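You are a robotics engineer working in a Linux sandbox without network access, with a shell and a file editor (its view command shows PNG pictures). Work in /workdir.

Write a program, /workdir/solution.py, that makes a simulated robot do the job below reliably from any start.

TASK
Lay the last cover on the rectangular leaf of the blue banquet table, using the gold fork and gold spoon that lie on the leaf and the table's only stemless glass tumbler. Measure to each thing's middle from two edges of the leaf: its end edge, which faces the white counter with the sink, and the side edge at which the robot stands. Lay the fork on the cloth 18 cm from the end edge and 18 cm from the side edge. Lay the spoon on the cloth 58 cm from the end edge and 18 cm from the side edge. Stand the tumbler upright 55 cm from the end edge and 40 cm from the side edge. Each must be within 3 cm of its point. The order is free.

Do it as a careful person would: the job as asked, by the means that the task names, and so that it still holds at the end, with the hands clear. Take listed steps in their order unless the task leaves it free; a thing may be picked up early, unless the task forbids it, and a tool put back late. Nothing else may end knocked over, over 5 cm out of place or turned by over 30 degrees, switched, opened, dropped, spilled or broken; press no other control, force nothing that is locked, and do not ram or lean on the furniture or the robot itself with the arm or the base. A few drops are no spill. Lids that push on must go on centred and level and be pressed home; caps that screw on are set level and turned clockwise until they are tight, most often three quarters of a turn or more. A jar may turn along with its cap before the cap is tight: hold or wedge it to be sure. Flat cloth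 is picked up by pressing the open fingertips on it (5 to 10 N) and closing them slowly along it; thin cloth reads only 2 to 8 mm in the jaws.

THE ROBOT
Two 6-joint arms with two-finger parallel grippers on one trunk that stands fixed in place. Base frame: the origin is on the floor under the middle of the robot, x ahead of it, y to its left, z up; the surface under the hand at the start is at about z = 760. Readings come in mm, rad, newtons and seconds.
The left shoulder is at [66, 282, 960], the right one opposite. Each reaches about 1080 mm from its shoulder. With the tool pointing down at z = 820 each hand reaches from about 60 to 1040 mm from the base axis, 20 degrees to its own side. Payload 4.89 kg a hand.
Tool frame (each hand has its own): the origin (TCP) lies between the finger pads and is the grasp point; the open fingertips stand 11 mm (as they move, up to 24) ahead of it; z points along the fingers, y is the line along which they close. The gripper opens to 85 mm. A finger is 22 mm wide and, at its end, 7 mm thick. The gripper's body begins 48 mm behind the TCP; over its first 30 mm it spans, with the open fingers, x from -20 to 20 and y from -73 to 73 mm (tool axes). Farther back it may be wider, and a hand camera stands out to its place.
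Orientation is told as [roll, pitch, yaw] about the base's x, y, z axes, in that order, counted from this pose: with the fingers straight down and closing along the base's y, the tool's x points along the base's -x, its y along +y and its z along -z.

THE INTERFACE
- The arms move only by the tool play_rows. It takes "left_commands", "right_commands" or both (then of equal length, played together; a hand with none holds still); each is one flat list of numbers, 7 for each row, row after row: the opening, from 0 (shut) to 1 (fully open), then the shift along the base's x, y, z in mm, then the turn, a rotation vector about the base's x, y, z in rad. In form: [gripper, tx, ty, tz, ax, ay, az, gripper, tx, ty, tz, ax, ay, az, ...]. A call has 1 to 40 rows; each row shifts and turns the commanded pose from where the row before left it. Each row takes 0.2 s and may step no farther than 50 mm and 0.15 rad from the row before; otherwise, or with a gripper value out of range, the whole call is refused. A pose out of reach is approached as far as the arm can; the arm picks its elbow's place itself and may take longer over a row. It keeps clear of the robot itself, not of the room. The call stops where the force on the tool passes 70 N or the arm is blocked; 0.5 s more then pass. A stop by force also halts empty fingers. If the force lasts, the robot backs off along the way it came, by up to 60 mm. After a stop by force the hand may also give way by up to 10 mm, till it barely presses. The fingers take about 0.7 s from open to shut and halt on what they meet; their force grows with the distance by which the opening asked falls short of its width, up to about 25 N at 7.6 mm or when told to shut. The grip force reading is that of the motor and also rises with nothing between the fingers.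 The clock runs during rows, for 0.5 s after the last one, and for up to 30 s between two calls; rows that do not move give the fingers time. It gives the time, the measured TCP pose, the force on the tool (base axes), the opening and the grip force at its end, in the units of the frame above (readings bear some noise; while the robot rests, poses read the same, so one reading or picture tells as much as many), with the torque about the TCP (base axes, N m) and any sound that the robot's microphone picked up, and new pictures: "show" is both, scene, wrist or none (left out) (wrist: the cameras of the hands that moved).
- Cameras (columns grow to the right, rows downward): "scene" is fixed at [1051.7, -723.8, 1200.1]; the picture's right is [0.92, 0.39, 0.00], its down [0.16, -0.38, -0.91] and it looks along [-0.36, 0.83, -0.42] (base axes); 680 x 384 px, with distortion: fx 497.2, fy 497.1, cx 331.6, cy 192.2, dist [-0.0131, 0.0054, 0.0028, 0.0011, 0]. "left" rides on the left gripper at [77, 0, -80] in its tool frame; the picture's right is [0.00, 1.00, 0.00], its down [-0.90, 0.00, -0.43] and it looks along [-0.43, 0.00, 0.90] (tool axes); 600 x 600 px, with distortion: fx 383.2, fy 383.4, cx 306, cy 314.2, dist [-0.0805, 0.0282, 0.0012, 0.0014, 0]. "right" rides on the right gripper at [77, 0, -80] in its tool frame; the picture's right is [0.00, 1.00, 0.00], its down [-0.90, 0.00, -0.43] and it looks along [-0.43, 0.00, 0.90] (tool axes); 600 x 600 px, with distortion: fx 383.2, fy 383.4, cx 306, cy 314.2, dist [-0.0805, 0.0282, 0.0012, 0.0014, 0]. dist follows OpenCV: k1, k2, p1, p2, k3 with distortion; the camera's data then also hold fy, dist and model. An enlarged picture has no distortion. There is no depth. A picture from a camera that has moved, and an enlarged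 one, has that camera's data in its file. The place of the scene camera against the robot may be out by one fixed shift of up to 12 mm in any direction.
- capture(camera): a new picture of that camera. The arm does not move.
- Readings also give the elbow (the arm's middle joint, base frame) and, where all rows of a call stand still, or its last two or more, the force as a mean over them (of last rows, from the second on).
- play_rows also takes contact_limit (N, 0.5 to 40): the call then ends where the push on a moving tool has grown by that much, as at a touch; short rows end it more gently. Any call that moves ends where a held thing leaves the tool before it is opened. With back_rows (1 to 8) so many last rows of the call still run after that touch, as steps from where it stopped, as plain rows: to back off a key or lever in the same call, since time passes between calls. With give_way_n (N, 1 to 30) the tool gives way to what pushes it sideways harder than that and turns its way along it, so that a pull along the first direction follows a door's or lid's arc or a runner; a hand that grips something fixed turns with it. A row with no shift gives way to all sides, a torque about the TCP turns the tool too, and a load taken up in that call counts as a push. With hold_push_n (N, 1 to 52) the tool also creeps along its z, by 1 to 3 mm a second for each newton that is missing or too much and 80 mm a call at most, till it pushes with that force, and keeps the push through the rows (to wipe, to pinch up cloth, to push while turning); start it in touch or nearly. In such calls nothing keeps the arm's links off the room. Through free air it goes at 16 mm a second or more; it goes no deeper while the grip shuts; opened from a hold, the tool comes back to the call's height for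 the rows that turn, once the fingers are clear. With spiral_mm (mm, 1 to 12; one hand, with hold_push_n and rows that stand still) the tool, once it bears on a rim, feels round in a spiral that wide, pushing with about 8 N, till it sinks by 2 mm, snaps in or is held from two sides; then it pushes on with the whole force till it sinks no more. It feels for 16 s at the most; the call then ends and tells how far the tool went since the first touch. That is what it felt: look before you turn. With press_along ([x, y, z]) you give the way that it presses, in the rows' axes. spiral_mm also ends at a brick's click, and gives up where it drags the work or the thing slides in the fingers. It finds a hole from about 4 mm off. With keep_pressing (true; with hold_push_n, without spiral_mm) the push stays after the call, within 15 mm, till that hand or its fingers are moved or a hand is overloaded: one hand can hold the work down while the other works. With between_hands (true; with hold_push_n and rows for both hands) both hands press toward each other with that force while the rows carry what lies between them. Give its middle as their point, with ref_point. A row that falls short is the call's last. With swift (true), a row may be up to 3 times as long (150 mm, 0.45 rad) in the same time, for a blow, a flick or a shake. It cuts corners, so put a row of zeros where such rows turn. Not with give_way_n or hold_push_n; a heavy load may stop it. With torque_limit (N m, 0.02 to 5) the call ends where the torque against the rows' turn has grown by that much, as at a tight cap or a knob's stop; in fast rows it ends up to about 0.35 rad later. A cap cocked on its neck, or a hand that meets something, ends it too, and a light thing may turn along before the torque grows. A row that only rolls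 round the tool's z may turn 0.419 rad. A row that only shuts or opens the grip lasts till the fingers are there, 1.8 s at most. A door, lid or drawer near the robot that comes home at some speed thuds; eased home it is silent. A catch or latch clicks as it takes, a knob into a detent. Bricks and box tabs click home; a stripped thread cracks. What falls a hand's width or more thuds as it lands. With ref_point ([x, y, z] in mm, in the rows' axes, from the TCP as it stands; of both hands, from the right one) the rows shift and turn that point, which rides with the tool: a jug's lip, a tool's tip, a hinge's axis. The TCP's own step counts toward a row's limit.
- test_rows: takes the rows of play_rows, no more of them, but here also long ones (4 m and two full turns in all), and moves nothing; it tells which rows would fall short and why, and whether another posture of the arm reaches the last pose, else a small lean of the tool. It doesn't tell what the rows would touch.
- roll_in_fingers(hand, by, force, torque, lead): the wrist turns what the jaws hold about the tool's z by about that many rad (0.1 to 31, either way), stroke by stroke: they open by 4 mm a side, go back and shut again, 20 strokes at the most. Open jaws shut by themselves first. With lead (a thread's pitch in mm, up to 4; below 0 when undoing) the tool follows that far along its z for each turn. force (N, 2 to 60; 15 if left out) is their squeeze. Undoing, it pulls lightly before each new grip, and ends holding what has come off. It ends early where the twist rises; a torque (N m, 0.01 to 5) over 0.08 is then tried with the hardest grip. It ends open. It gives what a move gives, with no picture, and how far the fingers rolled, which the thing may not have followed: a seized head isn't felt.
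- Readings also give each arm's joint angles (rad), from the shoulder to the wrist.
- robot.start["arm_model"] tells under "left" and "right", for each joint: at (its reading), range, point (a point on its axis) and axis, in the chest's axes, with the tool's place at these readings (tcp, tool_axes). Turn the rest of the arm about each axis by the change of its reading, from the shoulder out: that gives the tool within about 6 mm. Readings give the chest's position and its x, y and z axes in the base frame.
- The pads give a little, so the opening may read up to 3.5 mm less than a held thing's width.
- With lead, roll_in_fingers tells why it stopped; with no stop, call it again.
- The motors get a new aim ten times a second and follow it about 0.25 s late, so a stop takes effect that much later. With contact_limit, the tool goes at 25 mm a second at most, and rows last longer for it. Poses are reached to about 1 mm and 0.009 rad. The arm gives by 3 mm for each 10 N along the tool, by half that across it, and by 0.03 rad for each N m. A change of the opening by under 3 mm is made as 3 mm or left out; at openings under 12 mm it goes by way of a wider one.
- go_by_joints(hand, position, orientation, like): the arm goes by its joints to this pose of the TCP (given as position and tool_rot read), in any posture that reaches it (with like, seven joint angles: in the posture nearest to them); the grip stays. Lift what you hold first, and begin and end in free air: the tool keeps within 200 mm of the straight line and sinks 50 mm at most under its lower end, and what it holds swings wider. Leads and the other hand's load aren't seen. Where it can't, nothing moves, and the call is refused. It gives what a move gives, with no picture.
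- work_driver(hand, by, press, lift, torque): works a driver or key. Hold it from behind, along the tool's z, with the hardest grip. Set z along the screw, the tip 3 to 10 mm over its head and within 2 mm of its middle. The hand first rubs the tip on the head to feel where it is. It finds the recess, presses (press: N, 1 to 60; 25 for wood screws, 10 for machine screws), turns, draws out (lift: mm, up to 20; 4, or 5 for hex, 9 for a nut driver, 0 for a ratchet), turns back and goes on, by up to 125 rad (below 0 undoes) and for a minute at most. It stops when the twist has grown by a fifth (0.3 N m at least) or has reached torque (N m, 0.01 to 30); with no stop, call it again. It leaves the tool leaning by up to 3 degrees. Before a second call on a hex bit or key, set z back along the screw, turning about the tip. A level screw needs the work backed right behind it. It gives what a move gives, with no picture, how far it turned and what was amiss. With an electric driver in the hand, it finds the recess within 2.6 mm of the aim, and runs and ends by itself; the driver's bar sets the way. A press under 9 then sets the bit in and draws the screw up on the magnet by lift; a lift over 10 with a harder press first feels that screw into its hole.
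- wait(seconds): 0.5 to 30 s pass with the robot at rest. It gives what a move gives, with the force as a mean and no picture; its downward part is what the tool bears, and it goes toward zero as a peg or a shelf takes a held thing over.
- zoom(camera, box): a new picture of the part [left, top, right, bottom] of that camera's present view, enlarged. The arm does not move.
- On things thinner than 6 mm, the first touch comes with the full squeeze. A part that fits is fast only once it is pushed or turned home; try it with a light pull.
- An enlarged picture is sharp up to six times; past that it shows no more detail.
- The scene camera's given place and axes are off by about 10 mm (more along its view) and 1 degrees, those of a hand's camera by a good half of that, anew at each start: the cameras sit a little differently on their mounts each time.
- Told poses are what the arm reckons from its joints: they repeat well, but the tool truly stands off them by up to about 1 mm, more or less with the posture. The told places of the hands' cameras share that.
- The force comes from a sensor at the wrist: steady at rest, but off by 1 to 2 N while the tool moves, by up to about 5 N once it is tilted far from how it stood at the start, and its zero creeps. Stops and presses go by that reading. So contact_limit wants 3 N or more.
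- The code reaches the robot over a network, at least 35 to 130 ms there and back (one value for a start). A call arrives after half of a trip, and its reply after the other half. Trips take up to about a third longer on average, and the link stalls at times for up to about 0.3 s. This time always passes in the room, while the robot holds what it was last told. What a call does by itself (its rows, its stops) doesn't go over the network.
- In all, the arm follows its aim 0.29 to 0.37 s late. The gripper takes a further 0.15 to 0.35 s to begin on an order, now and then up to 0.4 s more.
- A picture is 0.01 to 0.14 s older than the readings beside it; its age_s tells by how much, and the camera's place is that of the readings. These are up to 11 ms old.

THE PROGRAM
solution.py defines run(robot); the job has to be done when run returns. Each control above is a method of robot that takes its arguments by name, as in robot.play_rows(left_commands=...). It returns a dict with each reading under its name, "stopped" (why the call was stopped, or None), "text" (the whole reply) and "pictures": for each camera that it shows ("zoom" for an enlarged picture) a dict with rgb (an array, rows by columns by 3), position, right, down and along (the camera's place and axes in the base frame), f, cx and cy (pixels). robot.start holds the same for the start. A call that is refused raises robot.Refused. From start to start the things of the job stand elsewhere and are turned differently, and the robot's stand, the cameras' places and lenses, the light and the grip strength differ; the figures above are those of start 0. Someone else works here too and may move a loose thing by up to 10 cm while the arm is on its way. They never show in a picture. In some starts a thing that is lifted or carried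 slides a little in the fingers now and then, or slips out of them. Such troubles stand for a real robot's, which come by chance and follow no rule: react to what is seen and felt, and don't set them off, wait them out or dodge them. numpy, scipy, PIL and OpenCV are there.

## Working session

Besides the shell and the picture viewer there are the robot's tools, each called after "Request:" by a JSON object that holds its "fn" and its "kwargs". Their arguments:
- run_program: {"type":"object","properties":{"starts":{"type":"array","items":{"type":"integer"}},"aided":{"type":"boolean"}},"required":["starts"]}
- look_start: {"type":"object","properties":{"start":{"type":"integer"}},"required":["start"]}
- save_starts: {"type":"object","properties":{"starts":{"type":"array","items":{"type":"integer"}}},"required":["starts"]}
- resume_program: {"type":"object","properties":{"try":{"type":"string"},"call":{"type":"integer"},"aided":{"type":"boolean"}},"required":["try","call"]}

Start 0 reads:
time: 0.0
left_position: [633.0, 311.5, 1055.8]
left_tool_rot: [0.0, 0.0, 0.0]
left_wrist_force: [0.0, 0.0, 0.0]
left_torque: [0.0, 0.0, 0.0]
left_opening: 85.2
left_grip_force: 0.0
left_joint angles: [-0.045, 0.197, 0.0, 1.576, 1.775, 1.571, -0.045]
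left_elbow: [144.1, 416.9, 1376.9]
right_position: [674.5, -313.5, 1043.3]
right_tool_rot: [-0.002, 0.0, 0.0]
right_wrist_force: [0.0, 0.0, 0.0]
right_torque: [0.0, 0.0, 0.0]
right_opening: 85.2
right_grip_force: 0.0
right_joint angles: [-0.044, 0.3, 0.0, 1.477, 1.777, 1.573, -0.044]
right_elbow: [186.0, -419.0, 1366.1]
chest position: [-0.1, 0.1, 960.0]
chest axes: [[1.0, -0.0002, 0.0], [0.0002, 1.0, 0.0], [0.0, 0.0, 1.0]]
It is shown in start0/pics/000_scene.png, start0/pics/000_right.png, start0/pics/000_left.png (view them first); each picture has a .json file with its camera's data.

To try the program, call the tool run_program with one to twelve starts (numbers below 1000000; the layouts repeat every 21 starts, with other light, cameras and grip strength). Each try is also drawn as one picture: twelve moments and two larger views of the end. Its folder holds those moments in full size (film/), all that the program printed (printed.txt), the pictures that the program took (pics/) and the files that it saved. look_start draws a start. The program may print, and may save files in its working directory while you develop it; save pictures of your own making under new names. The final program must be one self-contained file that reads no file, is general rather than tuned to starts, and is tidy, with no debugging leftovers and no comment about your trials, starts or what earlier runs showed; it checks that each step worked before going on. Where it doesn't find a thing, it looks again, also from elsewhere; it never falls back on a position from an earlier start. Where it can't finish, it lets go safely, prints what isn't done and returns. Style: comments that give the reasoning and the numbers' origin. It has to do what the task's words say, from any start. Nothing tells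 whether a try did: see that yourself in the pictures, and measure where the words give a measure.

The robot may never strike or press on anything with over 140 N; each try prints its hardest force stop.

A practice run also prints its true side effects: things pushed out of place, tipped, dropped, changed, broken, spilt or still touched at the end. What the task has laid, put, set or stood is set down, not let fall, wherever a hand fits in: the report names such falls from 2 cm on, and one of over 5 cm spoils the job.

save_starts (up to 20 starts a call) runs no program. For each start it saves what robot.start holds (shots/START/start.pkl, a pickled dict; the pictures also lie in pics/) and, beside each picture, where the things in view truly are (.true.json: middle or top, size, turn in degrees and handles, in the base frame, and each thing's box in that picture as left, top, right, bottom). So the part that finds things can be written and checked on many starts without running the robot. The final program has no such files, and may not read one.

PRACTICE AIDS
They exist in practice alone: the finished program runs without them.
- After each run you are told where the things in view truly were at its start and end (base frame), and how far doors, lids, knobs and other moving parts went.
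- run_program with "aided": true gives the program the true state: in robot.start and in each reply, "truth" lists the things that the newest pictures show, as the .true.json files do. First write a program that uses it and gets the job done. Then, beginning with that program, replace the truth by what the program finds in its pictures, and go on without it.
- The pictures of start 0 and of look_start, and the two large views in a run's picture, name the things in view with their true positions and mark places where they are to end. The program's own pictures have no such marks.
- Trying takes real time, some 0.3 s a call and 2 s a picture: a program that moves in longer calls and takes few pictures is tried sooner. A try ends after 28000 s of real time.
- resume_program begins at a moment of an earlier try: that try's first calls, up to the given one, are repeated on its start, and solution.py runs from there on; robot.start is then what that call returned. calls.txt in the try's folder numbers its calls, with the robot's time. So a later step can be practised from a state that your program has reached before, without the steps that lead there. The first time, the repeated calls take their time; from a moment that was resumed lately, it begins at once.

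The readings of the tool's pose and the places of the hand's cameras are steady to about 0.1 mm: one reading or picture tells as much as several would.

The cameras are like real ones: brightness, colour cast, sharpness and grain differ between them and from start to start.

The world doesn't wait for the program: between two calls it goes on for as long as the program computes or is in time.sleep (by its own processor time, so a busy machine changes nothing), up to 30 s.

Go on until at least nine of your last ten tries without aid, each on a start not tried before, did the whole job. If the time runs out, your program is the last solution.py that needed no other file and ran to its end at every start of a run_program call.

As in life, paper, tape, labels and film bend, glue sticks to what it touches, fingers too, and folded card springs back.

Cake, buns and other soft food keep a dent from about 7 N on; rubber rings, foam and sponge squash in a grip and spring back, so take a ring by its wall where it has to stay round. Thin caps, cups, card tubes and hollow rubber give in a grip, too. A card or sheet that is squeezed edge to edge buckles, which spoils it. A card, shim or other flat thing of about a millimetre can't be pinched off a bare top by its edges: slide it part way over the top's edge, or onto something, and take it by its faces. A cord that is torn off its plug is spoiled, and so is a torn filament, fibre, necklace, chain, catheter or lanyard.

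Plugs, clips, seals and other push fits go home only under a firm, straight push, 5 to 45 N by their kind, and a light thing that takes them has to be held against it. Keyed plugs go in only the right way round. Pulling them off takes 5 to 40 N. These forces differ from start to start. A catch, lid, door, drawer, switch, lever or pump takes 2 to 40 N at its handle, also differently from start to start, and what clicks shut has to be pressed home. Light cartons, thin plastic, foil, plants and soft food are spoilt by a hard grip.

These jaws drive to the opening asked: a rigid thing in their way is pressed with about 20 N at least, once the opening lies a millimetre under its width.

```bash
cd /workdir; ls -laR . | head -50; cat start0/pics/*.json; nproc; python3 -V; pip list 2>/dev/null
```

```text
.:
total 16
drwxr-xr-x  4 agent agent 4096 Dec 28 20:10 .
drwxr-xr-x 22 root  root  4096 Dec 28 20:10 ..
drwxr-xr-x  2 agent agent 4096 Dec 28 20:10 pics
drwxr-xr-x  3 agent agent 4096 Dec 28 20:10 start0

./pics:
total 8
drwxr-xr-x 2 agent agent 4096 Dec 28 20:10 .
drwxr-xr-x 4 agent agent 4096 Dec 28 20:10 ..

./start0:
total 12
drwxr-xr-x 3 agent agent 4096 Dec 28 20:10 .
drwxr-xr-x 4 agent agent 4096 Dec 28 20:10 ..
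drwxr-xr-x 2 agent agent 4096 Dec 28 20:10 pics

./start0/pics:
total 1288
drwxr-xr-x 2 agent agent   4096 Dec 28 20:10 .
drwxr-xr-x 3 agent agent   4096 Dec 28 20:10 ..
-rw-r--r-- 1 agent agent    272 Jan  1  1970 000_left.json
-rw-r--r-- 1 agent agent 467342 Jan  1  1970 000_left.png
-rw-r--r-- 1 agent agent    273 Jan  1  1970 000_right.json
-rw-r--r-- 1 agent agent 483463 Jan  1  1970 000_right.png
-rw-r--r-- 1 agent agent    272 Jan  1  1970 000_scene.json
-rw-r--r-- 1 agent agent 336186 Jan  1  1970 000_scene.png
{"position": [556.7, 311.8, 1136.5], "right": [0.0006, 1.0, 0.0002], "down": [0.9019, -0.0007, 0.4318], "along": [0.4318, -0.0001, -0.9019], "f": 383.2, "cx": 306.0, "cy": 314.2, "fy": 383.4, "dist": [-0.0805, 0.0282, 0.0012, 0.0014, 0], "model": "radial", "age_s": 0.034}{"position": [597.8, -314.1, 1124.6], "right": [0.001, 1.0, -0.0004], "down": [0.9022, -0.0007, 0.4314], "along": [0.4314, -0.0007, -0.9022], "f": 383.2, "cx": 306.0, "cy": 314.2, "fy": 383.4, "dist": [-0.0805, 0.0282, 0.0012, 0.0014, 0], "model": "radial", "age_s": 0.031}{"position": [1051.7, -723.8, 1200.1], "right": [0.9191, 0.394, 0.0], "down": [0.1647, -0.3842, -0.9084], "along": [-0.3579, 0.835, -0.418], "f": 497.2, "cx": 331.6, "cy": 192.2, "fy": 497.1, "dist": [-0.0131, 0.0054, 0.0028, 0.0011, 0], "model": "radial", "age_s": 0.059}2
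Python 3.13.15
```

View /workdir/start0/pics/000_scene.png

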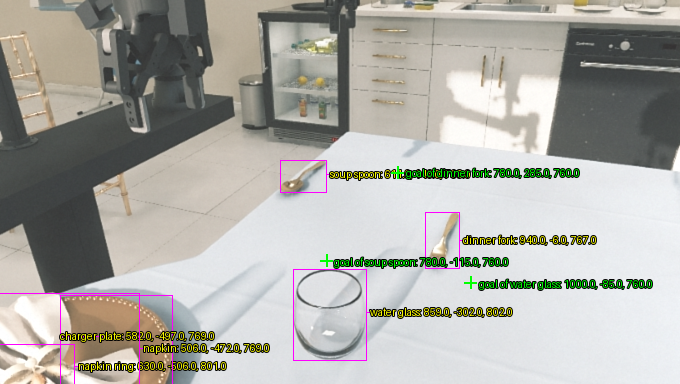

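View /workdir/start0/pics/000_right.png

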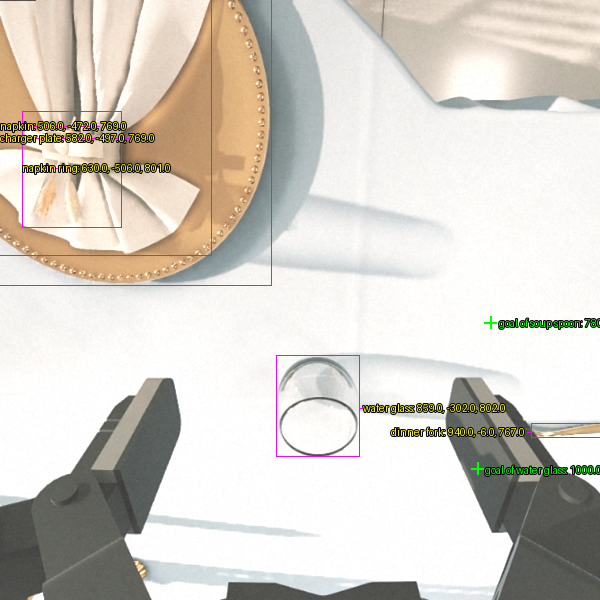

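View /workdir/start0/pics/000_left.png

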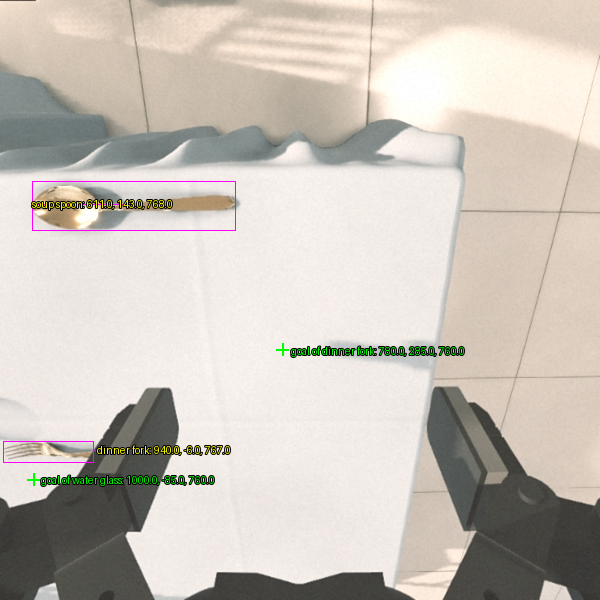

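Request:
{"fn": "save_starts", "kwargs": {"starts": [0,1,2,3,4,5,6,7,8,9,10,11,12,13,14,15,16,17,18,19]}}

```text
shots/0: start.pkl, pics/000_scene.true.json, pics/000_right.true.json, pics/000_left.true.json
shots/1: start.pkl, pics/000_scene.true.json, pics/000_right.true.json, pics/000_left.true.json
shots/2: start.pkl, pics/000_scene.true.json, pics/000_right.true.json, pics/000_left.true.json
shots/3: start.pkl, pics/000_scene.true.json, pics/000_right.true.json, pics/000_left.true.json
shots/4: start.pkl, pics/000_scene.true.json, pics/000_right.true.json, pics/000_left.true.json
shots/5: start.pkl, pics/000_scene.true.json, pics/000_right.true.json, pics/000_left.true.json
shots/6: start.pkl, pics/000_scene.true.json, pics/000_right.true.json, pics/000_left.true.json
shots/7: start.pkl, pics/000_scene.true.json, pics/000_right.true.json, pics/000_left.true.json
shots/8: start.pkl, pics/000_scene.true.json, pics/000_right.true.json, pics/000_left.true.json
shots/9: start.pkl, pics/000_scene.true.json, pics/000_right.true.json, pics/000_left.true.json
shots/10: start.pkl, pics/000_scene.true.json, pics/000_right.true.json, pics/000_left.true.json
shots/11: start.pkl, pics/000_scene.true.json, pics/000_right.true.json, pics/000_left.true.json
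shots/12: start.pkl, pics/000_scene.true.json, pics/000_right.true.json, pics/000_left.true.json
shots/13: start.pkl, pics/000_scene.true.json, pics/000_right.true.json, pics/000_left.true.json
shots/14: start.pkl, pics/000_scene.true.json, pics/000_right.true.json, pics/000_left.true.json
shots/15: start.pkl, pics/000_scene.true.json, pics/000_right.true.json, pics/000_left.true.json
shots/16: start.pkl, pics/000_scene.true.json, pics/000_right.true.json, pics/000_left.true.json
shots/17: start.pkl, pics/000_scene.true.json, pics/000_right.true.json, pics/000_left.true.json
shots/18: start.pkl, pics/000_scene.true.json, pics/000_right.true.json, pics/000_left.true.json
shots/19: start.pkl, pics/000_scene.true.json, pics/000_right.true.json, pics/000_left.true.json
```

```bash
cd /workdir; ls shots/0 shots/0/pics; cat shots/0/pics/*.true.json; python3 -c "
import pickle
d=pickle.load(open('shots/0/start.pkl','rb'))
for k,v in d.items():
    if k=='pictures':
        for c,p in v.items(): print(c,{a:(b if a!='rgb' else b.shape) for a,b in p.items()})
    else: print(k,':',v)
"; python3 -c "
import cv2,scipy,numpy,PIL; print(cv2.__version__,scipy.__version__,numpy.__version__,PIL.__version__)
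import matplotlib"
```

```text
shots/0:
pics
start.pkl

shots/0/pics:
000_left.json
000_left.png
000_left.true.json
000_right.json
000_right.png
000_right.true.json
000_scene.json
000_scene.png
000_scene.true.json
{"time_s": 0.0, "things": [{"name": "dinner fork", "centre": [940.0, -6.0, 767.0], "size": [200.0, 25.0, 14.0], "yaw": -90.0, "tilt": 0, "foot_top_z": [760.0, 774.0], "box": [3, 441, 93, 462]}, {"name": "square table leaf", "top": [1200.0, 110.0, 760.0], "size": [700.0, 1200.0], "yaw": -90.0}, {"name": "soup spoon", "centre": [611.0, 143.0, 768.0], "size": [200.0, 43.0, 16.0], "yaw": -90.0, "tilt": 0, "foot_top_z": [759.0, 776.0], "box": [32, 181, 235, 230]}, {"name": "water glass", "centre": [859.0, -302.0, 802.0], "size": [87.0, 87.0, 85.0], "yaw": -155.0, "tilt": 0, "foot_top_z": [760.0, 845.0]}, {"name": "napkin ring", "centre": [630.0, -506.0, 801.0], "size": [59.0, 71.0, 68.0], "yaw": 79.0, "tilt": 0, "foot_top_z": [767.0, 835.0]}, {"name": "charger plate", "centre": [582.0, -497.0, 769.0], "size": [302.0, 302.0, 19.0], "yaw": -90.0, "tilt": 0, "foot_top_z": [760.0, 779.0]}, {"name": "napkin", "centre": [506.0, -472.0, 769.0], "corners": [[689.0, -446.0, 774.0], [369.0, -381.0, 679.0], [351.0, -508.0, 694.0], [642.0, -594.0, 779.0]], "top_z": 803.0, "own_corners": [[611.0, -603.0, 773.0], [646.0, -410.0, 772.0], [393.0, -372.0, 665.0], [373.0, -490.0, 686.0]], "lies_open": 0.39}]}{"time_s": 0.0, "things": [{"name": "dinner fork", "centre": [940.0, -6.0, 767.0], "size": [200.0, 25.0, 14.0], "yaw": -90.0, "tilt": 0, "foot_top_z": [760.0, 774.0], "box": [531, 423, 619, 437]}, {"name": "square table leaf", "top": [1200.0, 110.0, 760.0], "size": [700.0, 1200.0], "yaw": -90.0}, {"name": "soup spoon", "centre": [611.0, 143.0, 768.0], "size": [200.0, 43.0, 16.0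], "yaw": -90.0, "tilt": 0, "foot_top_z": [759.0, 776.0]}, {"name": "water glass", "centre": [859.0, -302.0, 802.0], "size": [87.0, 87.0, 85.0], "yaw": -155.0, "tilt": 0, "foot_top_z": [760.0, 845.0], "box": [276, 355, 359, 456]}, {"name": "napkin ring", "centre": [630.0, -506.0, 801.0], "size": [59.0, 71.0, 68.0], "yaw": 79.0, "tilt": 0, "foot_top_z": [767.0, 835.0], "box": [22, 111, 121, 227]}, {"name": "charger plate", "centre": [582.0, -497.0, 769.0], "size": [302.0, 302.0, 19.0], "yaw": -90.0, "tilt": 0, "foot_top_z": [760.0, 779.0], "box": [-13, -5, 271, 285]}, {"name": "napkin", "centre": [506.0, -472.0, 769.0], "corners": [[689.0, -446.0, 774.0], [369.0, -381.0, 679.0], [351.0, -508.0, 694.0], [642.0, -594.0, 779.0]], "top_z": 803.0, "own_corners": [[611.0, -603.0, 773.0], [646.0, -410.0, 772.0], [393.0, -372.0, 665.0], [373.0, -490.0, 686.0]], "lies_open": 0.39, "box": [-12, -4, 211, 255]}]}{"time_s": 0.0, "things": [{"name": "dinner fork", "centre": [940.0, -6.0, 767.0], "size": [200.0, 25.0, 14.0], "yaw": -90.0, "tilt": 0, "foot_top_z": [760.0, 774.0], "box": [425, 212, 459, 268]}, {"name": "square table leaf", "top": [1200.0, 110.0, 760.0], "size": [700.0, 1200.0], "yaw": -90.0}, {"name": "soup spoon", "centre": [611.0, 143.0, 768.0], "size": [200.0, 43.0, 16.0], "yaw": -90.0, "tilt": 0, "foot_top_z": [759.0, 776.0], "box": [280, 160, 326, 192]}, {"name": "water glass", "centre": [859.0, -302.0, 802.0], "size": [87.0, 87.0, 85.0], "yaw": -155.0, "tilt": 0, "foot_top_z": [760.0, 845.0], "box": [293, 269, 366, 360]}, {"name": "napkin ring", "centre": [630.0, -506.0, 801.0], "size": [59.0, 71.0, 68.0], "yaw": 79.0, "tilt": 0, "foot_top_z": [767.0, 835.0], "box": [-2, 344, 74, 393]}, {"name": "charger plate", "centre": [582.0, -497.0, 769.0], "size": [302.0, 302.0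, 19.0], "yaw": -90.0, "tilt": 0, "foot_top_z": [760.0, 779.0], "box": [60, 295, 172, 393]}, {"name": "napkin", "centre": [506.0, -472.0, 769.0], "corners": [[689.0, -446.0, 774.0], [369.0, -381.0, 679.0], [351.0, -508.0, 694.0], [642.0, -594.0, 779.0]], "top_z": 803.0, "own_corners": [[611.0, -603.0, 773.0], [646.0, -410.0, 772.0], [393.0, -372.0, 665.0], [373.0, -490.0, 686.0]], "lies_open": 0.39, "box": [-20, 293, 139, 393]}]}stopped : None
text : time: 0.0
left_position: [633.0, 311.5, 1055.8]
left_tool_rot: [0.0, 0.0, 0.0]
left_wrist_force: [0.0, 0.0, 0.0]
left_torque: [0.0, 0.0, 0.0]
left_opening: 85.2
left_grip_force: 0.0
left_joint angles: [-0.045, 0.197, 0.0, 1.576, 1.775, 1.571, -0.045]
left_elbow: [144.1, 416.9, 1376.9]
right_position: [674.5, -313.5, 1043.3]
right_tool_rot: [-0.002, 0.0, 0.0]
right_wrist_force: [0.0, 0.0, 0.0]
right_torque: [0.0, 0.0, 0.0]
right_opening: 85.2
right_grip_force: 0.0
right_joint angles: [-0.044, 0.3, 0.0, 1.477, 1.777, 1.573, -0.044]
right_elbow: [186.0, -419.0, 1366.1]
chest position: [-0.1, 0.1, 960.0]
chest axes: [[1.0, -0.0002, 0.0], [0.0002, 1.0, 0.0], [0.0, 0.0, 1.0]]
time : 0.0
left_position : [633.0, 311.5, 1055.8]
left_tool_rot : [0.0, 0.0, 0.0]
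left_wrist_force : [0.0, 0.0, 0.0]
left_torque : [0.0, 0.0, 0.0]
left_opening : 85.2
left_grip_force : 0.0
left_joint angles : [-0.045, 0.197, 0.0, 1.576, 1.775, 1.571, -0.045]
left_elbow : [144.1, 416.9, 1376.9]
right_position : [674.5, -313.5, 1043.3]
right_tool_rot : [-0.002, 0.0, 0.0]
right_wrist_force : [0.0, 0.0, 0.0]
right_torque : [0.0, 0.0, 0.0]
right_opening : 85.2
right_grip_force : 0.0
right_joint angles : [-0.044, 0.3, 0.0, 1.477, 1.777, 1.573, -0.044]
right_elbow : [186.0, -419.0, 1366.1]
chest position : [-0.1, 0.1, 960.0]
chest axes : [[1.0, -0.0002, 0.0], [0.0002, 1.0, 0.0], [0.0, 0.0, 1.0]]
scene {'position': array([1051.7, -723.8, 1200.1]), 'right': array([0.9191, 0.394 , 0.    ]), 'down': array([ 0.1647, -0.3842, -0.9084]), 'along': array([-0.3579,  0.835 , -0.418 ]), 'f': 497.2, 'cx': 331.6, 'cy': 192.2, 'fy': 497.1, 'dist': array([-0.0131,  0.0054,  0.0028,  0.0011,  0.    ]), 'model': 'radial', 'age_s': 0.059, 'rgb': (384, 680, 3)}
right {'position': array([ 597.8, -314.1, 1124.6]), 'right': array([ 1.e-03,  1.e+00, -4.e-04]), 'down': array([ 9.022e-01, -7.000e-04,  4.314e-01]), 'along': array([ 4.314e-01, -7.000e-04, -9.022e-01]), 'f': 383.2, 'cx': 306.0, 'cy': 314.2, 'fy': 383.4, 'dist': array([-0.0805,  0.0282,  0.0012,  0.0014,  0.    ]), 'model': 'radial', 'age_s': 0.031, 'rgb': (600, 600, 3)}
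left {'position': array([ 556.7,  311.8, 1136.5]), 'right': array([6.e-04, 1.e+00, 2.e-04]), 'down': array([ 9.019e-01, -7.000e-04,  4.318e-01]), 'along': array([ 4.318e-01, -1.000e-04, -9.019e-01]), 'f': 383.2, 'cx': 306.0, 'cy': 314.2, 'fy': 383.4, 'dist': array([-0.0805,  0.0282,  0.0012,  0.0014,  0.    ]), 'model': 'radial', 'age_s': 0.034, 'rgb': (600, 600, 3)}
arm_model : {'left': {'at': [-0.04538, 0.19757, 0.0, 1.57638, 1.77448, 1.57045, -0.04538], 'range': [[-2.96706, 2.96706], [-1.65806, 1.95477], [0.0, 0.0], [0.03491, 2.86234], [-1.15192, 4.76475], [-2.96706, 2.96706], [-3.05433, 3.05433]], 'point': [[60.0, 420.0, 0.0], [66.3, 282.1, 0.0], [66.3, 282.1, 0.0], [143.6, 416.8, 416.7], [527.2, 434.2, 337.7], [533.0, 307.3, 337.7], [632.9, 311.8, 237.7]], 'axis': [[0.0, 0.0, -1.0], [-0.0453, 0.999, 0.0], [0.0, 0.0, 0.0], [-0.0453, 0.999, 0.0], [0.0453, -0.999, 0.0], [0.999, 0.0453, 0.0006], [-0.0006, 0.0003, 1.0]], 'slides': [False, False, False, False, False, False, False], 'tcp': [633.0, 311.8, 95.7], 'tool_axes': [[-1.0, 0.0001, -0.0006], [0.0001, 1.0, -0.0003], [0.0006, -0.0003, -1.0]]}, 'right': {'at': [-0.04433, 0.30037, 0.0, 1.47742, 1.77762, 1.57202, -0.04363], 'range': [[-2.96706, 2.96706], [-1.65806, 1.95477], [0.0, 0.0], [0.03491, 2.86234], [-1.15192, 4.76475], [-2.96706, 2.96706], [-3.05433, 3.05433]], 'point': [[60.0, -420.0, 0.0], [66.1, -282.1, 0.0], [66.1, -282.1, 0.0], [186.0, -418.6, 406.0], [569.2, -435.6, 325.4], [574.8, -308.7, 325.4], [674.7, -313.3, 225.4]], 'axis': [[0.0, 0.0, 1.0], [0.0443, 0.999, 0.0], [0.0, 0.0, 0.0], [0.0443, 0.999, 0.0], [-0.0443, -0.999, 0.0], [-0.999, 0.0443, 0.0002], [-0.0003, -0.0012, -1.0]], 'slides': [False, False, False, False, False, False, False], 'tcp': [674.7, -313.4, 83.3], 'tool_axes': [[-1.0, 0.0006, 0.0003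], [0.0006, 1.0, -0.0012], [-0.0003, -0.0012, -1.0]]}}
4.12.0 1.16.1 2.3.5 12.3.0Traceback (most recent call last):
  File "<string>", line 3, in <module>
    import matplotlib
ModuleNotFoundError: No module named 'matplotlib'
```

```bash
cd /workdir; mkdir -p tmp; cat > mont.py <<'E'
import pickle,cv2,numpy as np,sys
def load(s): return pickle.load(open(f'shots/{s}/start.pkl','rb'))
if __name__=='__main__':
  for g in range(5):
    rows=[]
    for s in range(g*4,g*4+4):
        d=load(s);P=d['pictures']
        a=P['scene']['rgb'];ims=[a]+[cv2.resize(P[c]['rgb'],(384,384),interpolation=cv2.INTER_AREA) for c in('right','left')]
        im=np.ascontiguousarray(np.hstack(ims));cv2.putText(im,str(s),(5,25),0,1,(255,0,0),2);rows.append(im)
    cv2.imwrite(f'tmp/m{g}.png',np.vstack(rows)[...,::-1])
E
python3 mont.py
```

```text
(no output)
```

View /workdir/tmp/m0.png

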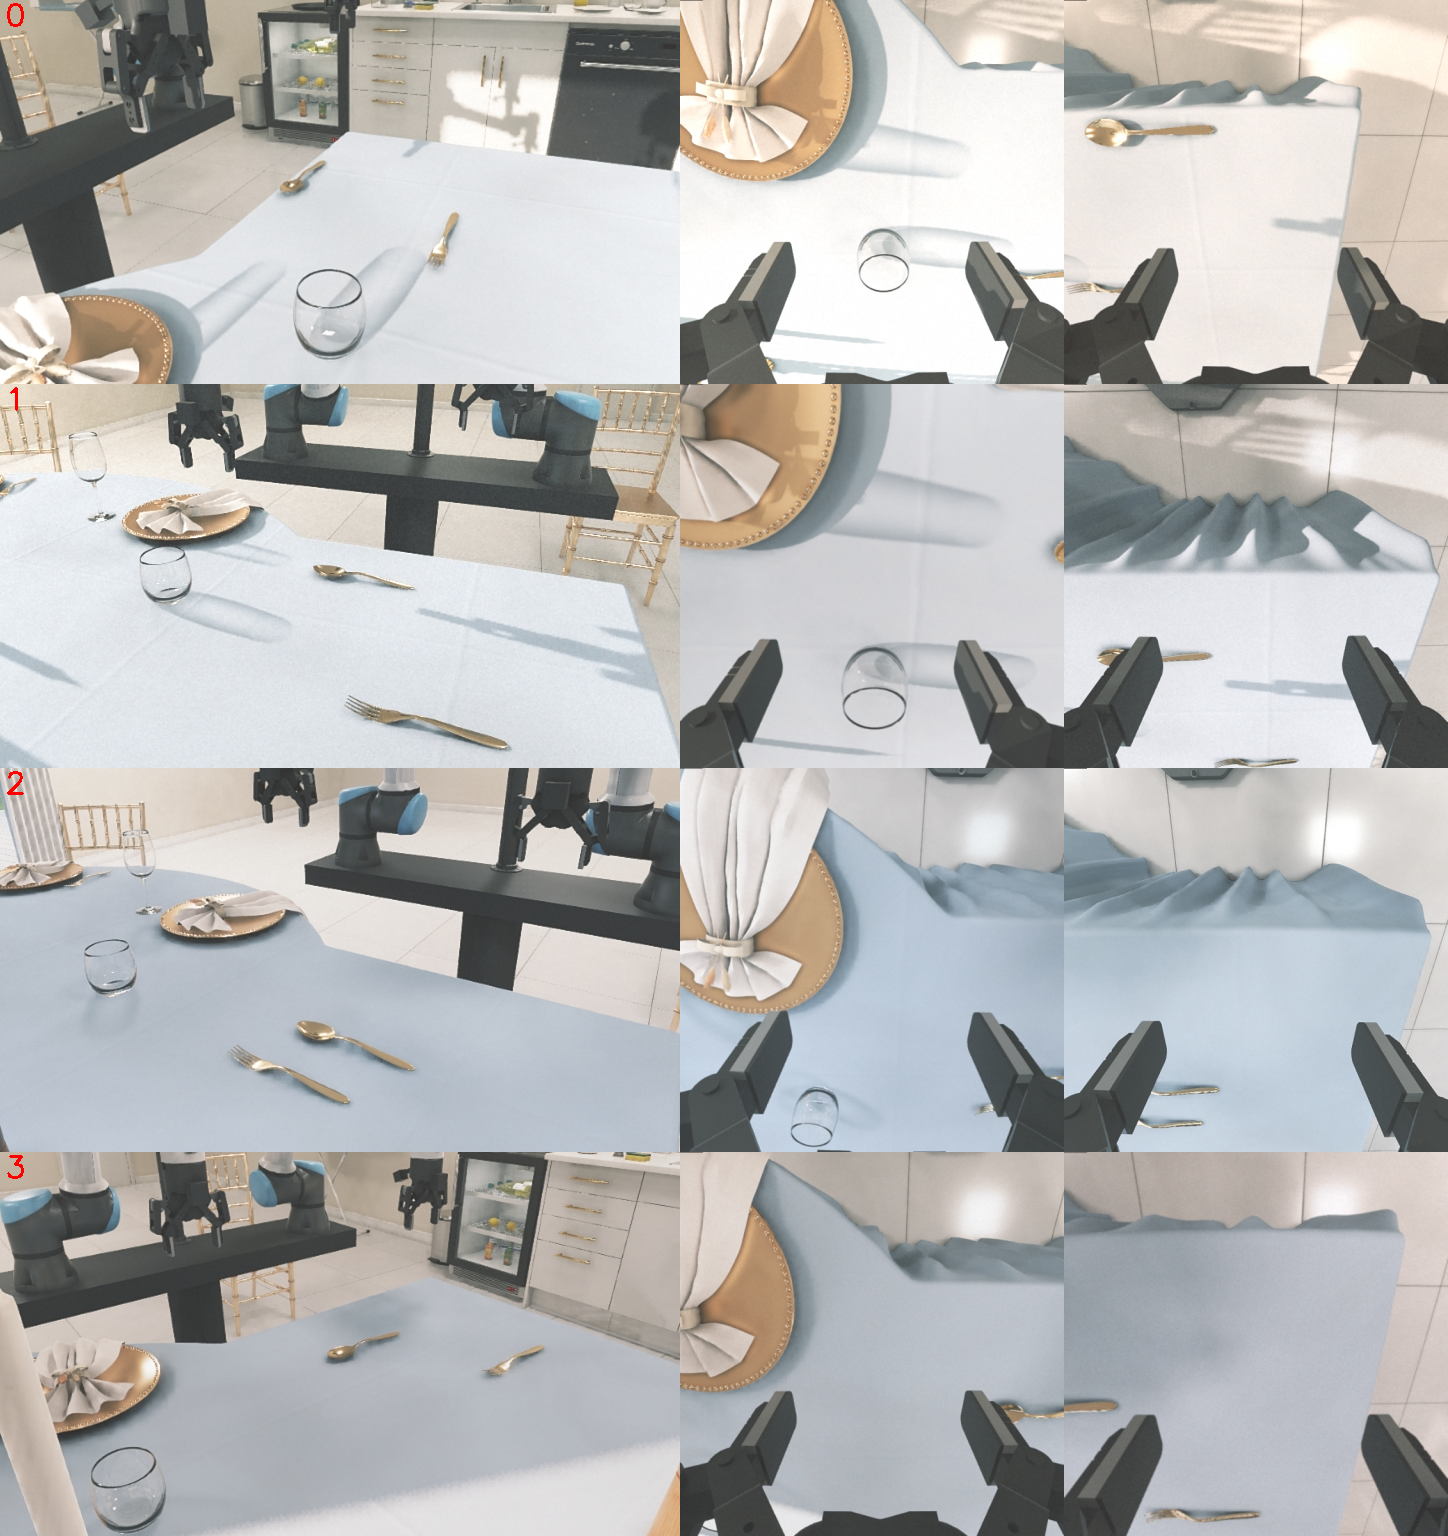

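View /workdir/tmp/m1.png

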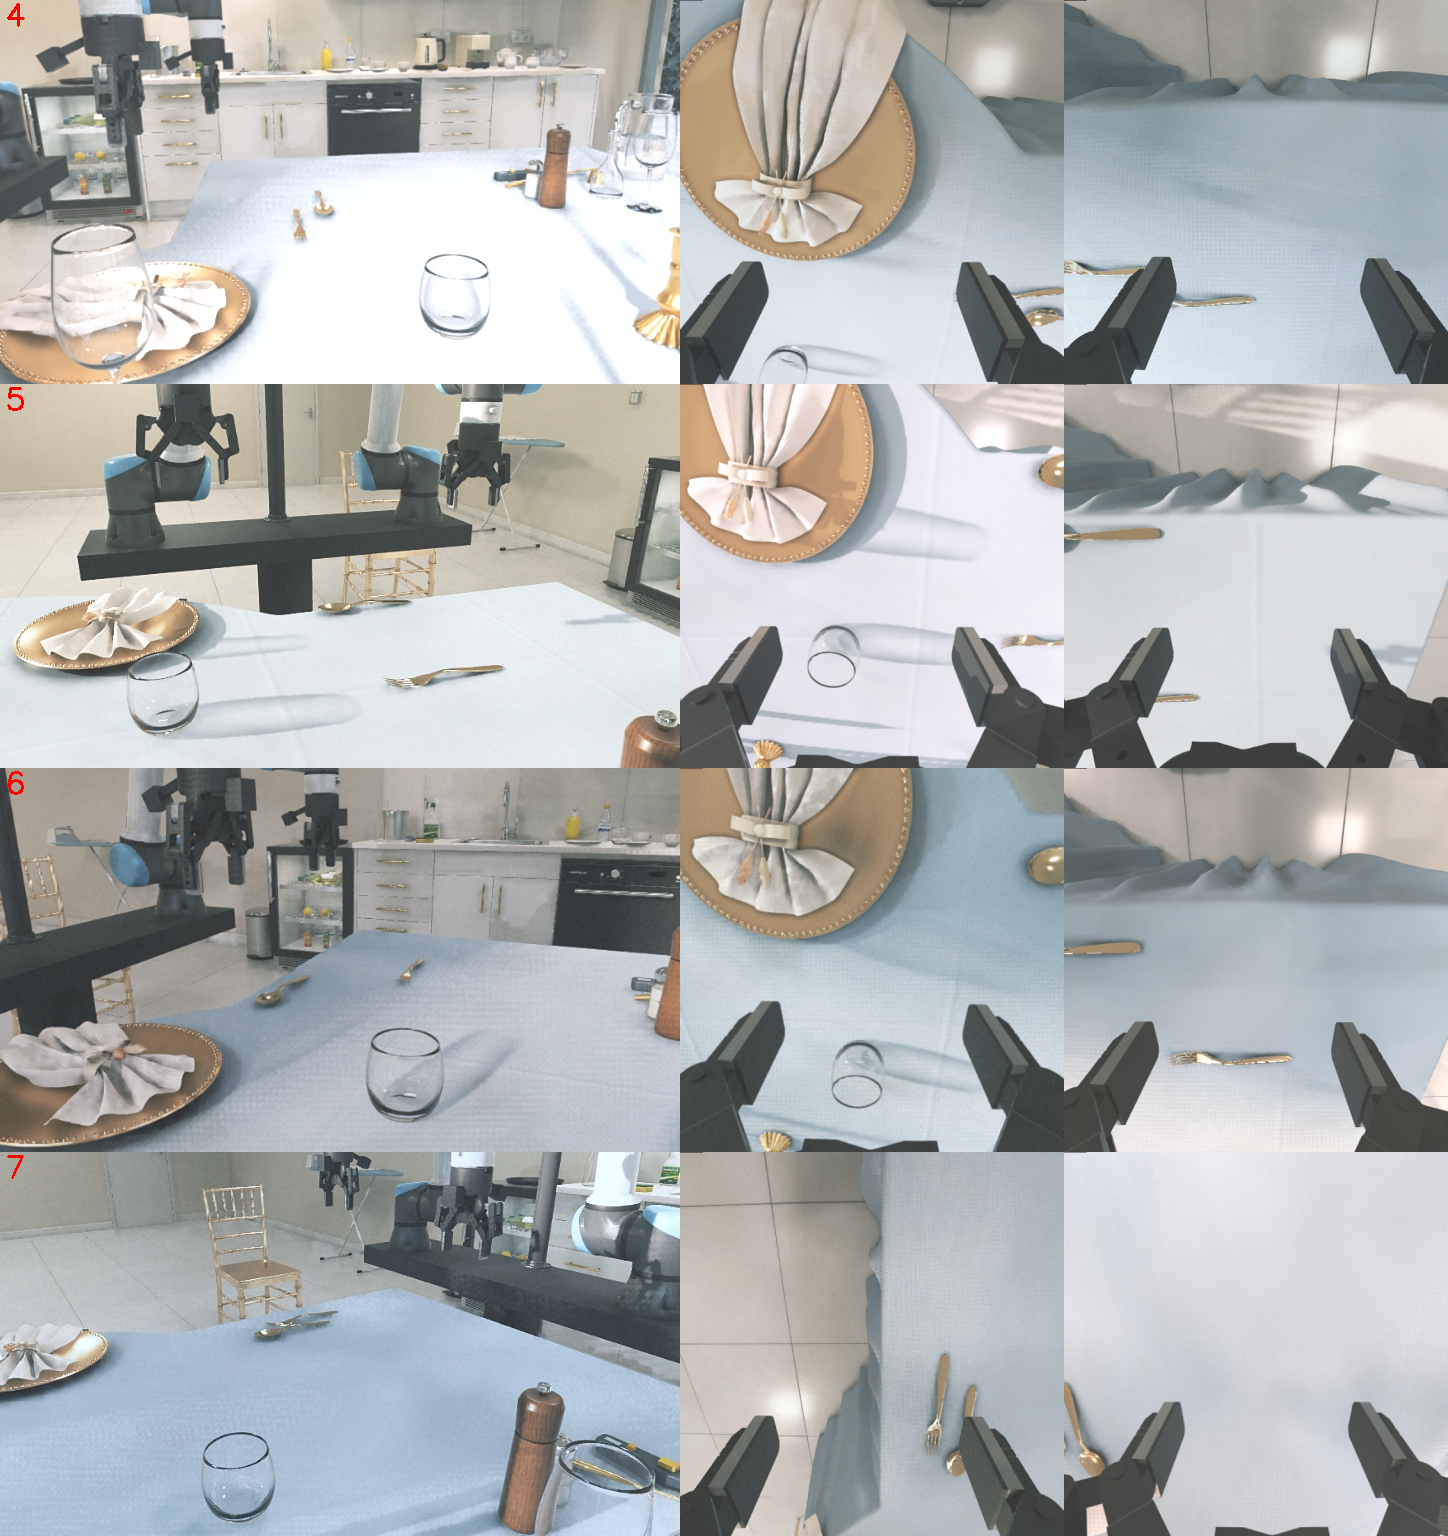

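```bash
cd /workdir; python3 -c "
import json,pickle
for s in range(20):
    T={}
    for c in ('scene','left','right'):
        for t in json.load(open(f'shots/{s}/pics/000_{c}.true.json'))['things']: T[t['name']]=t
    d=pickle.load(open(f'shots/{s}/start.pkl','rb'))
    print(s,d['left_position'],d['right_position'],d['pictures']['scene']['position'],d['pictures']['left']['f'])
    for n,t in T.items():
        if n in('napkin','napkin ring'): continue
        print('    ',n,t.get('centre',t.get('top')),t.get('size'),t.get('yaw'),t.get('tilt'))
"
```

```text
0 [633.0, 311.5, 1055.8] [674.5, -313.5, 1043.3] [1051.7 -723.8 1200.1] 383.2
     dinner fork [940.0, -6.0, 767.0] [200.0, 25.0, 14.0] -90.0 0
     square table leaf [1200.0, 110.0, 760.0] [700.0, 1200.0] -90.0 None
     soup spoon [611.0, 143.0, 768.0] [200.0, 43.0, 16.0] -90.0 0
     water glass [859.0, -302.0, 802.0] [87.0, 87.0, 85.0] -155.0 0
     charger plate [582.0, -497.0, 769.0] [302.0, 302.0, 19.0] -90.0 0
1 [512.4, 226.7, 1019.5] [734.5, -266.5, 959.0] [1547.2  275.2 1235.2] 383.2
     dinner fork [1071.0, 225.0, 767.0] [200.0, 25.0, 14.0] -90.0 0
     square table leaf [1200.0, 160.0, 760.0] [700.0, 1200.0] -90.0 None
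     soup spoon [735.0, 46.0, 768.0] [200.0, 43.0, 16.0] -90.0 0
     water glass [910.0, -264.0, 802.0] [87.0, 87.0, 85.0] 53.0 0
     charger plate [582.0, -447.0, 769.0] [302.0, 302.0, 19.0] -90.0 0
     wine glass [630.0, -672.0, 862.0] [77.0, 77.0, 205.0] -90.0 0
2 [563.1, 233.2, 1000.8] [571.1, -296.0, 1020.3] [1463.4  387.3 1224.5] 383.2
     dinner fork [992.0, 14.0, 767.0] [200.0, 25.0, 14.0] -90.0 0
     square table leaf [1200.0, 110.0, 760.0] [700.0, 1200.0] -90.0 None
     soup spoon [886.0, 56.0, 768.0] [200.0, 43.0, 16.0] -90.0 0
     water glass [954.0, -416.0, 802.0] [87.0, 87.0, 85.0] -36.0 0
     charger plate [582.0, -497.0, 769.0] [302.0, 302.0, 19.0] -90.0 0
3 [660.9, 323.2, 954.1] [601.9, -241.3, 989.7] [1499.6 -626.4 1292.8] 383.2
     dinner fork [1024.0, 221.0, 767.0] [200.0, 25.0, 14.0] -90.0 0
     square table leaf [1200.0, 110.0, 760.0] [700.0, 1200.0] -90.0 None
     soup spoon [787.0, 31.0, 768.0] [200.0, 43.0, 16.0] -90.0 0
     water glass [952.0, -521.0, 802.0] [87.0, 87.0, 85.0] -50.0 0
     charger plate [582.0, -497.0, 769.0] [302.0, 302.0, 19.0] -90.0 0
4 [640.9, 190.1, 969.9] [576.2, -298.8, 994.9] [  767.  -1003.9  1122.3] 383.2
     dinner fork [817.0, -62.0, 767.0] [200.0, 25.0, 14.0] -90.0 0
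     square table leaf [1200.0, 210.0, 760.0] [700.0, 1200.0] -90.0 None
     soup spoon [875.0, 72.0, 768.0] [200.0, 43.0, 16.0] -90.0 0
     water glass [989.0, -467.0, 802.0] [87.0, 87.0, 85.0] 146.0 0
     charger plate [582.0, -397.0, 769.0] [302.0, 302.0, 19.0] -90.0 0
     wine glass [630.0, -622.0, 862.0] [77.0, 77.0, 205.0] -90.0 0
5 [610.6, 250.6, 967.3] [681.5, -294.7, 1045.2] [1489.6 -325.2 1160.2] 383.2
     dinner fork [895.0, 43.0, 767.0] [200.0, 25.0, 14.0] -90.0 0
     soup spoon [600.0, 30.0, 768.0] [200.0, 43.0, 16.0] -90.0 0
     water glass [888.0, -360.0, 802.0] [87.0, 87.0, 85.0] -65.0 0
     charger plate [582.0, -447.0, 769.0] [302.0, 302.0, 19.0] -90.0 0
6 [607.4, 253.2, 979.3] [698.0, -282.6, 1009.3] [1065.9 -816.1 1099.4] 383.2
     dinner fork [829.0, 212.0, 767.0] [200.0, 25.0, 14.0] -90.0 0
     square table leaf [1200.0, 210.0, 760.0] [700.0, 1200.0] -90.0 None
     soup spoon [636.0, 4.0, 768.0] [200.0, 43.0, 16.0] -90.0 0
     water glass [953.0, -308.0, 802.0] [87.0, 87.0, 85.0] 52.0 0
     charger plate [582.0, -397.0, 769.0] [302.0, 302.0, 19.0] -90.0 0
7 [553.5, 278.3, 977.4] [530.2, -181.9, 1013.8] [1296.7  936.5 1193. ] 383.2
     dinner fork [708.0, -77.0, 767.0] [200.0, 25.0, 14.0] 0.0 0
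     square table leaf [690.0, 450.0, 760.0] [700.0, 1200.0] 0.0 None
     soup spoon [764.0, -25.0, 768.0] [200.0, 43.0, 16.0] 0.0 0
     water glass [1118.0, 464.0, 802.0] [87.0, 87.0, 85.0] 165.0 0
8 [602.4, 291.8, 963.4] [560.0, -225.1, 1030.2] [1083.7 -766.6 1104. ] 383.2
     dinner fork [974.0, 111.0, 767.0] [200.0, 25.0, 14.0] -90.0 0
     square table leaf [1200.0, 210.0, 760.0] [700.0, 1200.0] -90.0 None
     soup spoon [673.0, 14.0, 768.0] [200.0, 43.0, 16.0] -90.0 0
     water glass [990.0, -265.0, 802.0] [87.0, 87.0, 85.0] 172.0 0
     charger plate [582.0, -397.0, 769.0] [302.0, 302.0, 19.0] -90.0 0
9 [651.9, 242.2, 988.0] [696.0, -266.0, 984.8] [1548.4 -299.4 1100.3] 383.2
     dinner fork [833.0, 188.0, 767.0] [200.0, 25.0, 14.0] -90.0 0
     square table leaf [1200.0, 160.0, 760.0] [700.0, 1200.0] -90.0 None
     soup spoon [626.0, -130.0, 768.0] [200.0, 43.0, 16.0] -90.0 0
     water glass [909.0, -381.0, 802.0] [87.0, 87.0, 85.0] 141.0 0
     charger plate [582.0, -447.0, 769.0] [302.0, 302.0, 19.0] -90.0 0
     wine glass [630.0, -672.0, 862.0] [77.0, 77.0, 205.0] -90.0 0
10 [525.3, 195.8, 1040.5] [612.2, -198.6, 1006.6] [1577.6 -101.7 1182.7] 383.2
     dinner fork [781.0, 126.0, 767.0] [200.0, 25.0, 14.0] -90.0 0
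     square table leaf [1200.0, 210.0, 760.0] [700.0, 1200.0] -90.0 None
     soup spoon [693.0, 37.0, 768.0] [200.0, 43.0, 16.0] -90.0 0
     water glass [922.0, -342.0, 802.0] [87.0, 87.0, 85.0] -149.0 0
     charger plate [582.0, -397.0, 769.0] [302.0, 302.0, 19.0] -90.0 0
     wine glass [630.0, -622.0, 862.0] [77.0, 77.0, 205.0] -90.0 0
11 [534.5, 277.2, 1045.7] [603.0, -204.6, 979.9] [1570.6 -517.9 1248.9] 383.2
     dinner fork [928.0, 304.0, 767.0] [200.0, 25.0, 14.0] -90.0 0
     square table leaf [1200.0, 210.0, 760.0] [700.0, 1200.0] -90.0 None
     soup spoon [888.0, -41.0, 768.0] [200.0, 43.0, 16.0] -90.0 0
     water glass [999.0, -458.0, 802.0] [87.0, 87.0, 85.0] 143.0 0
     charger plate [582.0, -397.0, 769.0] [302.0, 302.0, 19.0] -90.0 0
     wine glass [630.0, -622.0, 862.0] [77.0, 77.0, 205.0] -90.0 0
12 [534.9, 167.6, 1022.4] [707.9, -345.9, 1024.3] [1490.8 -487.6 1129.4] 383.2
     dinner fork [971.0, 3.0, 767.0] [200.0, 25.0, 14.0] -90.0 0
     square table leaf [1200.0, 160.0, 760.0] [700.0, 1200.0] -90.0 None
     soup spoon [684.0, 37.0, 768.0] [200.0, 43.0, 16.0] -90.0 0
     water glass [965.0, -351.0, 802.0] [87.0, 87.0, 85.0] 135.0 0
     charger plate [582.0, -447.0, 769.0] [302.0, 302.0, 19.0] -90.0 0
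13 [589.5, 496.2, 1039.2] [588.7, -141.5, 1058.7] [1618.7  362.3 1177.5] 383.2
     dinner fork [613.0, 251.0, 767.0] [200.0, 25.0, 14.0] 0.0 0
     square table leaf [690.0, 450.0, 760.0] [700.0, 1200.0] 0.0 None
     soup spoon [854.0, 94.0, 768.0] [200.0, 43.0, 16.0] 0.0 0
     water glass [1083.0, 446.0, 802.0] [87.0, 87.0, 85.0] 17.0 0
     gas slider [635.0, 688.0, 785.0] None None None
     gas lighter [635.0, 764.0, 770.0] [34.0, 243.0, 21.0] 0.0 0
     igniter key [635.0, 736.0, 785.0] None None None
     salt shaker [785.0, 667.0, 804.0] [42.0, 42.0, 88.0] 0.0 0
     pepper mill [850.0, 677.0, 850.0] [56.0, 56.0, 180.0] 0.0 0
     candle snuffer [699.0, 767.0, 779.0] [253.0, 32.0, 40.0] -88.0 0
14 [542.7, 140.4, 973.0] [628.6, -414.4, 1000.6] [  850.9 -1070.8  1145.1] 383.2
     dinner fork [706.0, -131.0, 767.0] [200.0, 25.0, 14.0] -90.0 0
     square table leaf [1200.0, 110.0, 760.0] [700.0, 1200.0] -90.0 None
     soup spoon [648.0, 114.0, 768.0] [200.0, 43.0, 16.0] -90.0 0
     water glass [985.0, -524.0, 802.0] [87.0, 87.0, 85.0] 76.0 0
     charger plate [582.0, -497.0, 769.0] [302.0, 302.0, 19.0] -90.0 0
     wine glass [630.0, -722.0, 862.0] [77.0, 77.0, 205.0] -90.0 0
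15 [548.4, 335.2, 979.6] [556.3, -229.1, 1045.6] [1427.9 -299.7 1264.9] 383.2
     dinner fork [700.0, 237.0, 767.0] [200.0, 25.0, 14.0] -90.0 0
     square table leaf [1200.0, 160.0, 760.0] [700.0, 1200.0] -90.0 None
     soup spoon [639.0, 206.0, 768.0] [200.0, 43.0, 16.0] -90.0 0
     water glass [842.0, -340.0, 802.0] [87.0, 87.0, 85.0] 49.0 0
     charger plate [582.0, -447.0, 769.0] [302.0, 302.0, 19.0] -90.0 0
16 [567.0, 171.9, 1025.9] [544.5, -244.7, 970.4] [1527.1 -609.4 1059.8] 383.2
     dinner fork [970.0, -89.0, 767.0] [200.0, 25.0, 14.0] -90.0 0
     square table leaf [1200.0, 160.0, 760.0] [700.0, 1200.0] -90.0 None
     soup spoon [884.0, 23.0, 768.0] [200.0, 43.0, 16.0] -90.0 0
     water glass [1093.0, -330.0, 802.0] [87.0, 87.0, 85.0] 59.0 0
     charger plate [582.0, -447.0, 769.0] [302.0, 302.0, 19.0] -90.0 0
17 [577.1, 300.1, 984.0] [650.9, -251.9, 1034.2] [1566.1 -464.1 1247.7] 383.2
     dinner fork [826.0, 146.0, 767.0] [200.0, 25.0, 14.0] -90.0 0
     square table leaf [1200.0, 210.0, 760.0] [700.0, 1200.0] -90.0 None
     soup spoon [939.0, 75.0, 768.0] [200.0, 43.0, 16.0] -90.0 0
     water glass [934.0, -485.0, 802.0] [87.0, 87.0, 85.0] -79.0 0
     charger plate [582.0, -397.0, 769.0] [302.0, 302.0, 19.0] -90.0 0
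     wine glass [630.0, -622.0, 862.0] [77.0, 77.0, 205.0] -90.0 0
18 [601.9, 315.7, 1048.6] [650.5, -296.4, 971.2] [1493.1 -367.9 1172.9] 383.2
     dinner fork [973.0, 260.0, 767.0] [200.0, 25.0, 14.0] -90.0 0
     soup spoon [615.0, 67.0, 768.0] [200.0, 43.0, 16.0] -90.0 0
     water glass [915.0, -342.0, 802.0] [87.0, 87.0, 85.0] 134.0 0
     charger plate [582.0, -447.0, 769.0] [302.0, 302.0, 19.0] -90.0 0
19 [655.3, 234.2, 1008.0] [518.4, -213.7, 1021.1] [ 794.7 -988.9 1169.8] 383.2
     dinner fork [799.0, 120.0, 767.0] [200.0, 25.0, 14.0] -90.0 0
     square table leaf [1200.0, 110.0, 760.0] [700.0, 1200.0] -90.0 None
     soup spoon [623.0, -45.0, 768.0] [200.0, 43.0, 16.0] -90.0 0
     water glass [885.0, -469.0, 802.0] [87.0, 87.0, 85.0] -149.0 0
     charger plate [582.0, -497.0, 769.0] [302.0, 302.0, 19.0] -90.0 0
```

Request:
{"fn": "look_start", "kwargs": {"start": 7}}

```text
time: 0.0
left_position: [553.5, 278.3, 977.4]
left_tool_rot: [0.0, 0.0, 0.0]
left_wrist_force: [0.0, 0.0, 0.0]
left_torque: [0.0, 0.0, 0.0]
left_opening: 85.3
left_grip_force: 0.0
left_joint angles: [0.016, 0.094, 0.0, 1.908, 2.0, 1.571, 0.016]
left_elbow: [100.0, 412.0, 1383.2]
right_position: [530.2, -181.9, 1013.8]
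right_tool_rot: [0.0, 0.0, 0.0]
right_wrist_force: [0.0, 0.0, 0.0]
right_torque: [0.0, 0.0, 0.0]
right_opening: 85.3
right_grip_force: 0.0
right_joint angles: [0.211, 0.091, 0.0, 1.81, 1.901, 1.571, 0.211]
right_elbow: [97.1, -405.2, 1383.0]
chest position: [0.0, -0.1, 960.0]
chest axes: [[1.0, 0.0, 0.0], [0.0, 1.0, 0.0], [0.0, 0.0, 1.0]]
pictures: runs/002_start7/pics/000_scene.png, runs/002_start7/pics/000_right.png, runs/002_start7/pics/000_left.png
```

Request:
{"fn": "look_start", "kwargs": {"start": 13}}

```text
time: 0.0
left_position: [589.5, 496.2, 1039.2]
left_tool_rot: [0.0, 0.0, 0.0]
left_wrist_force: [0.0, 0.0, 0.0]
left_torque: [0.0, 0.0, 0.0]
left_opening: 85.1
left_grip_force: 0.1
left_joint angles: [-0.396, 0.093, 0.0, 1.742, 1.834, 1.571, -0.394]
left_elbow: [98.9, 428.9, 1382.9]
right_position: [588.7, -141.5, 1058.7]
right_tool_rot: [0.0, 0.0, 0.0]
right_wrist_force: [0.0, 0.0, 0.0]
right_torque: [0.0, 0.0, 0.0]
right_opening: 85.1
right_grip_force: 0.0
right_joint angles: [0.258, 0.23, 0.0, 1.529, 1.759, 1.571, 0.258]
right_elbow: [152.0, -388.0, 1374.1]
chest position: [0.0, -0.0, 960.0]
chest axes: [[1.0, 0.0, 0.0], [0.0, 1.0, 0.0], [0.0, 0.0, 1.0]]
pictures: runs/003_start13/pics/000_scene.png, runs/003_start13/pics/000_right.png, runs/003_start13/pics/000_left.png
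```

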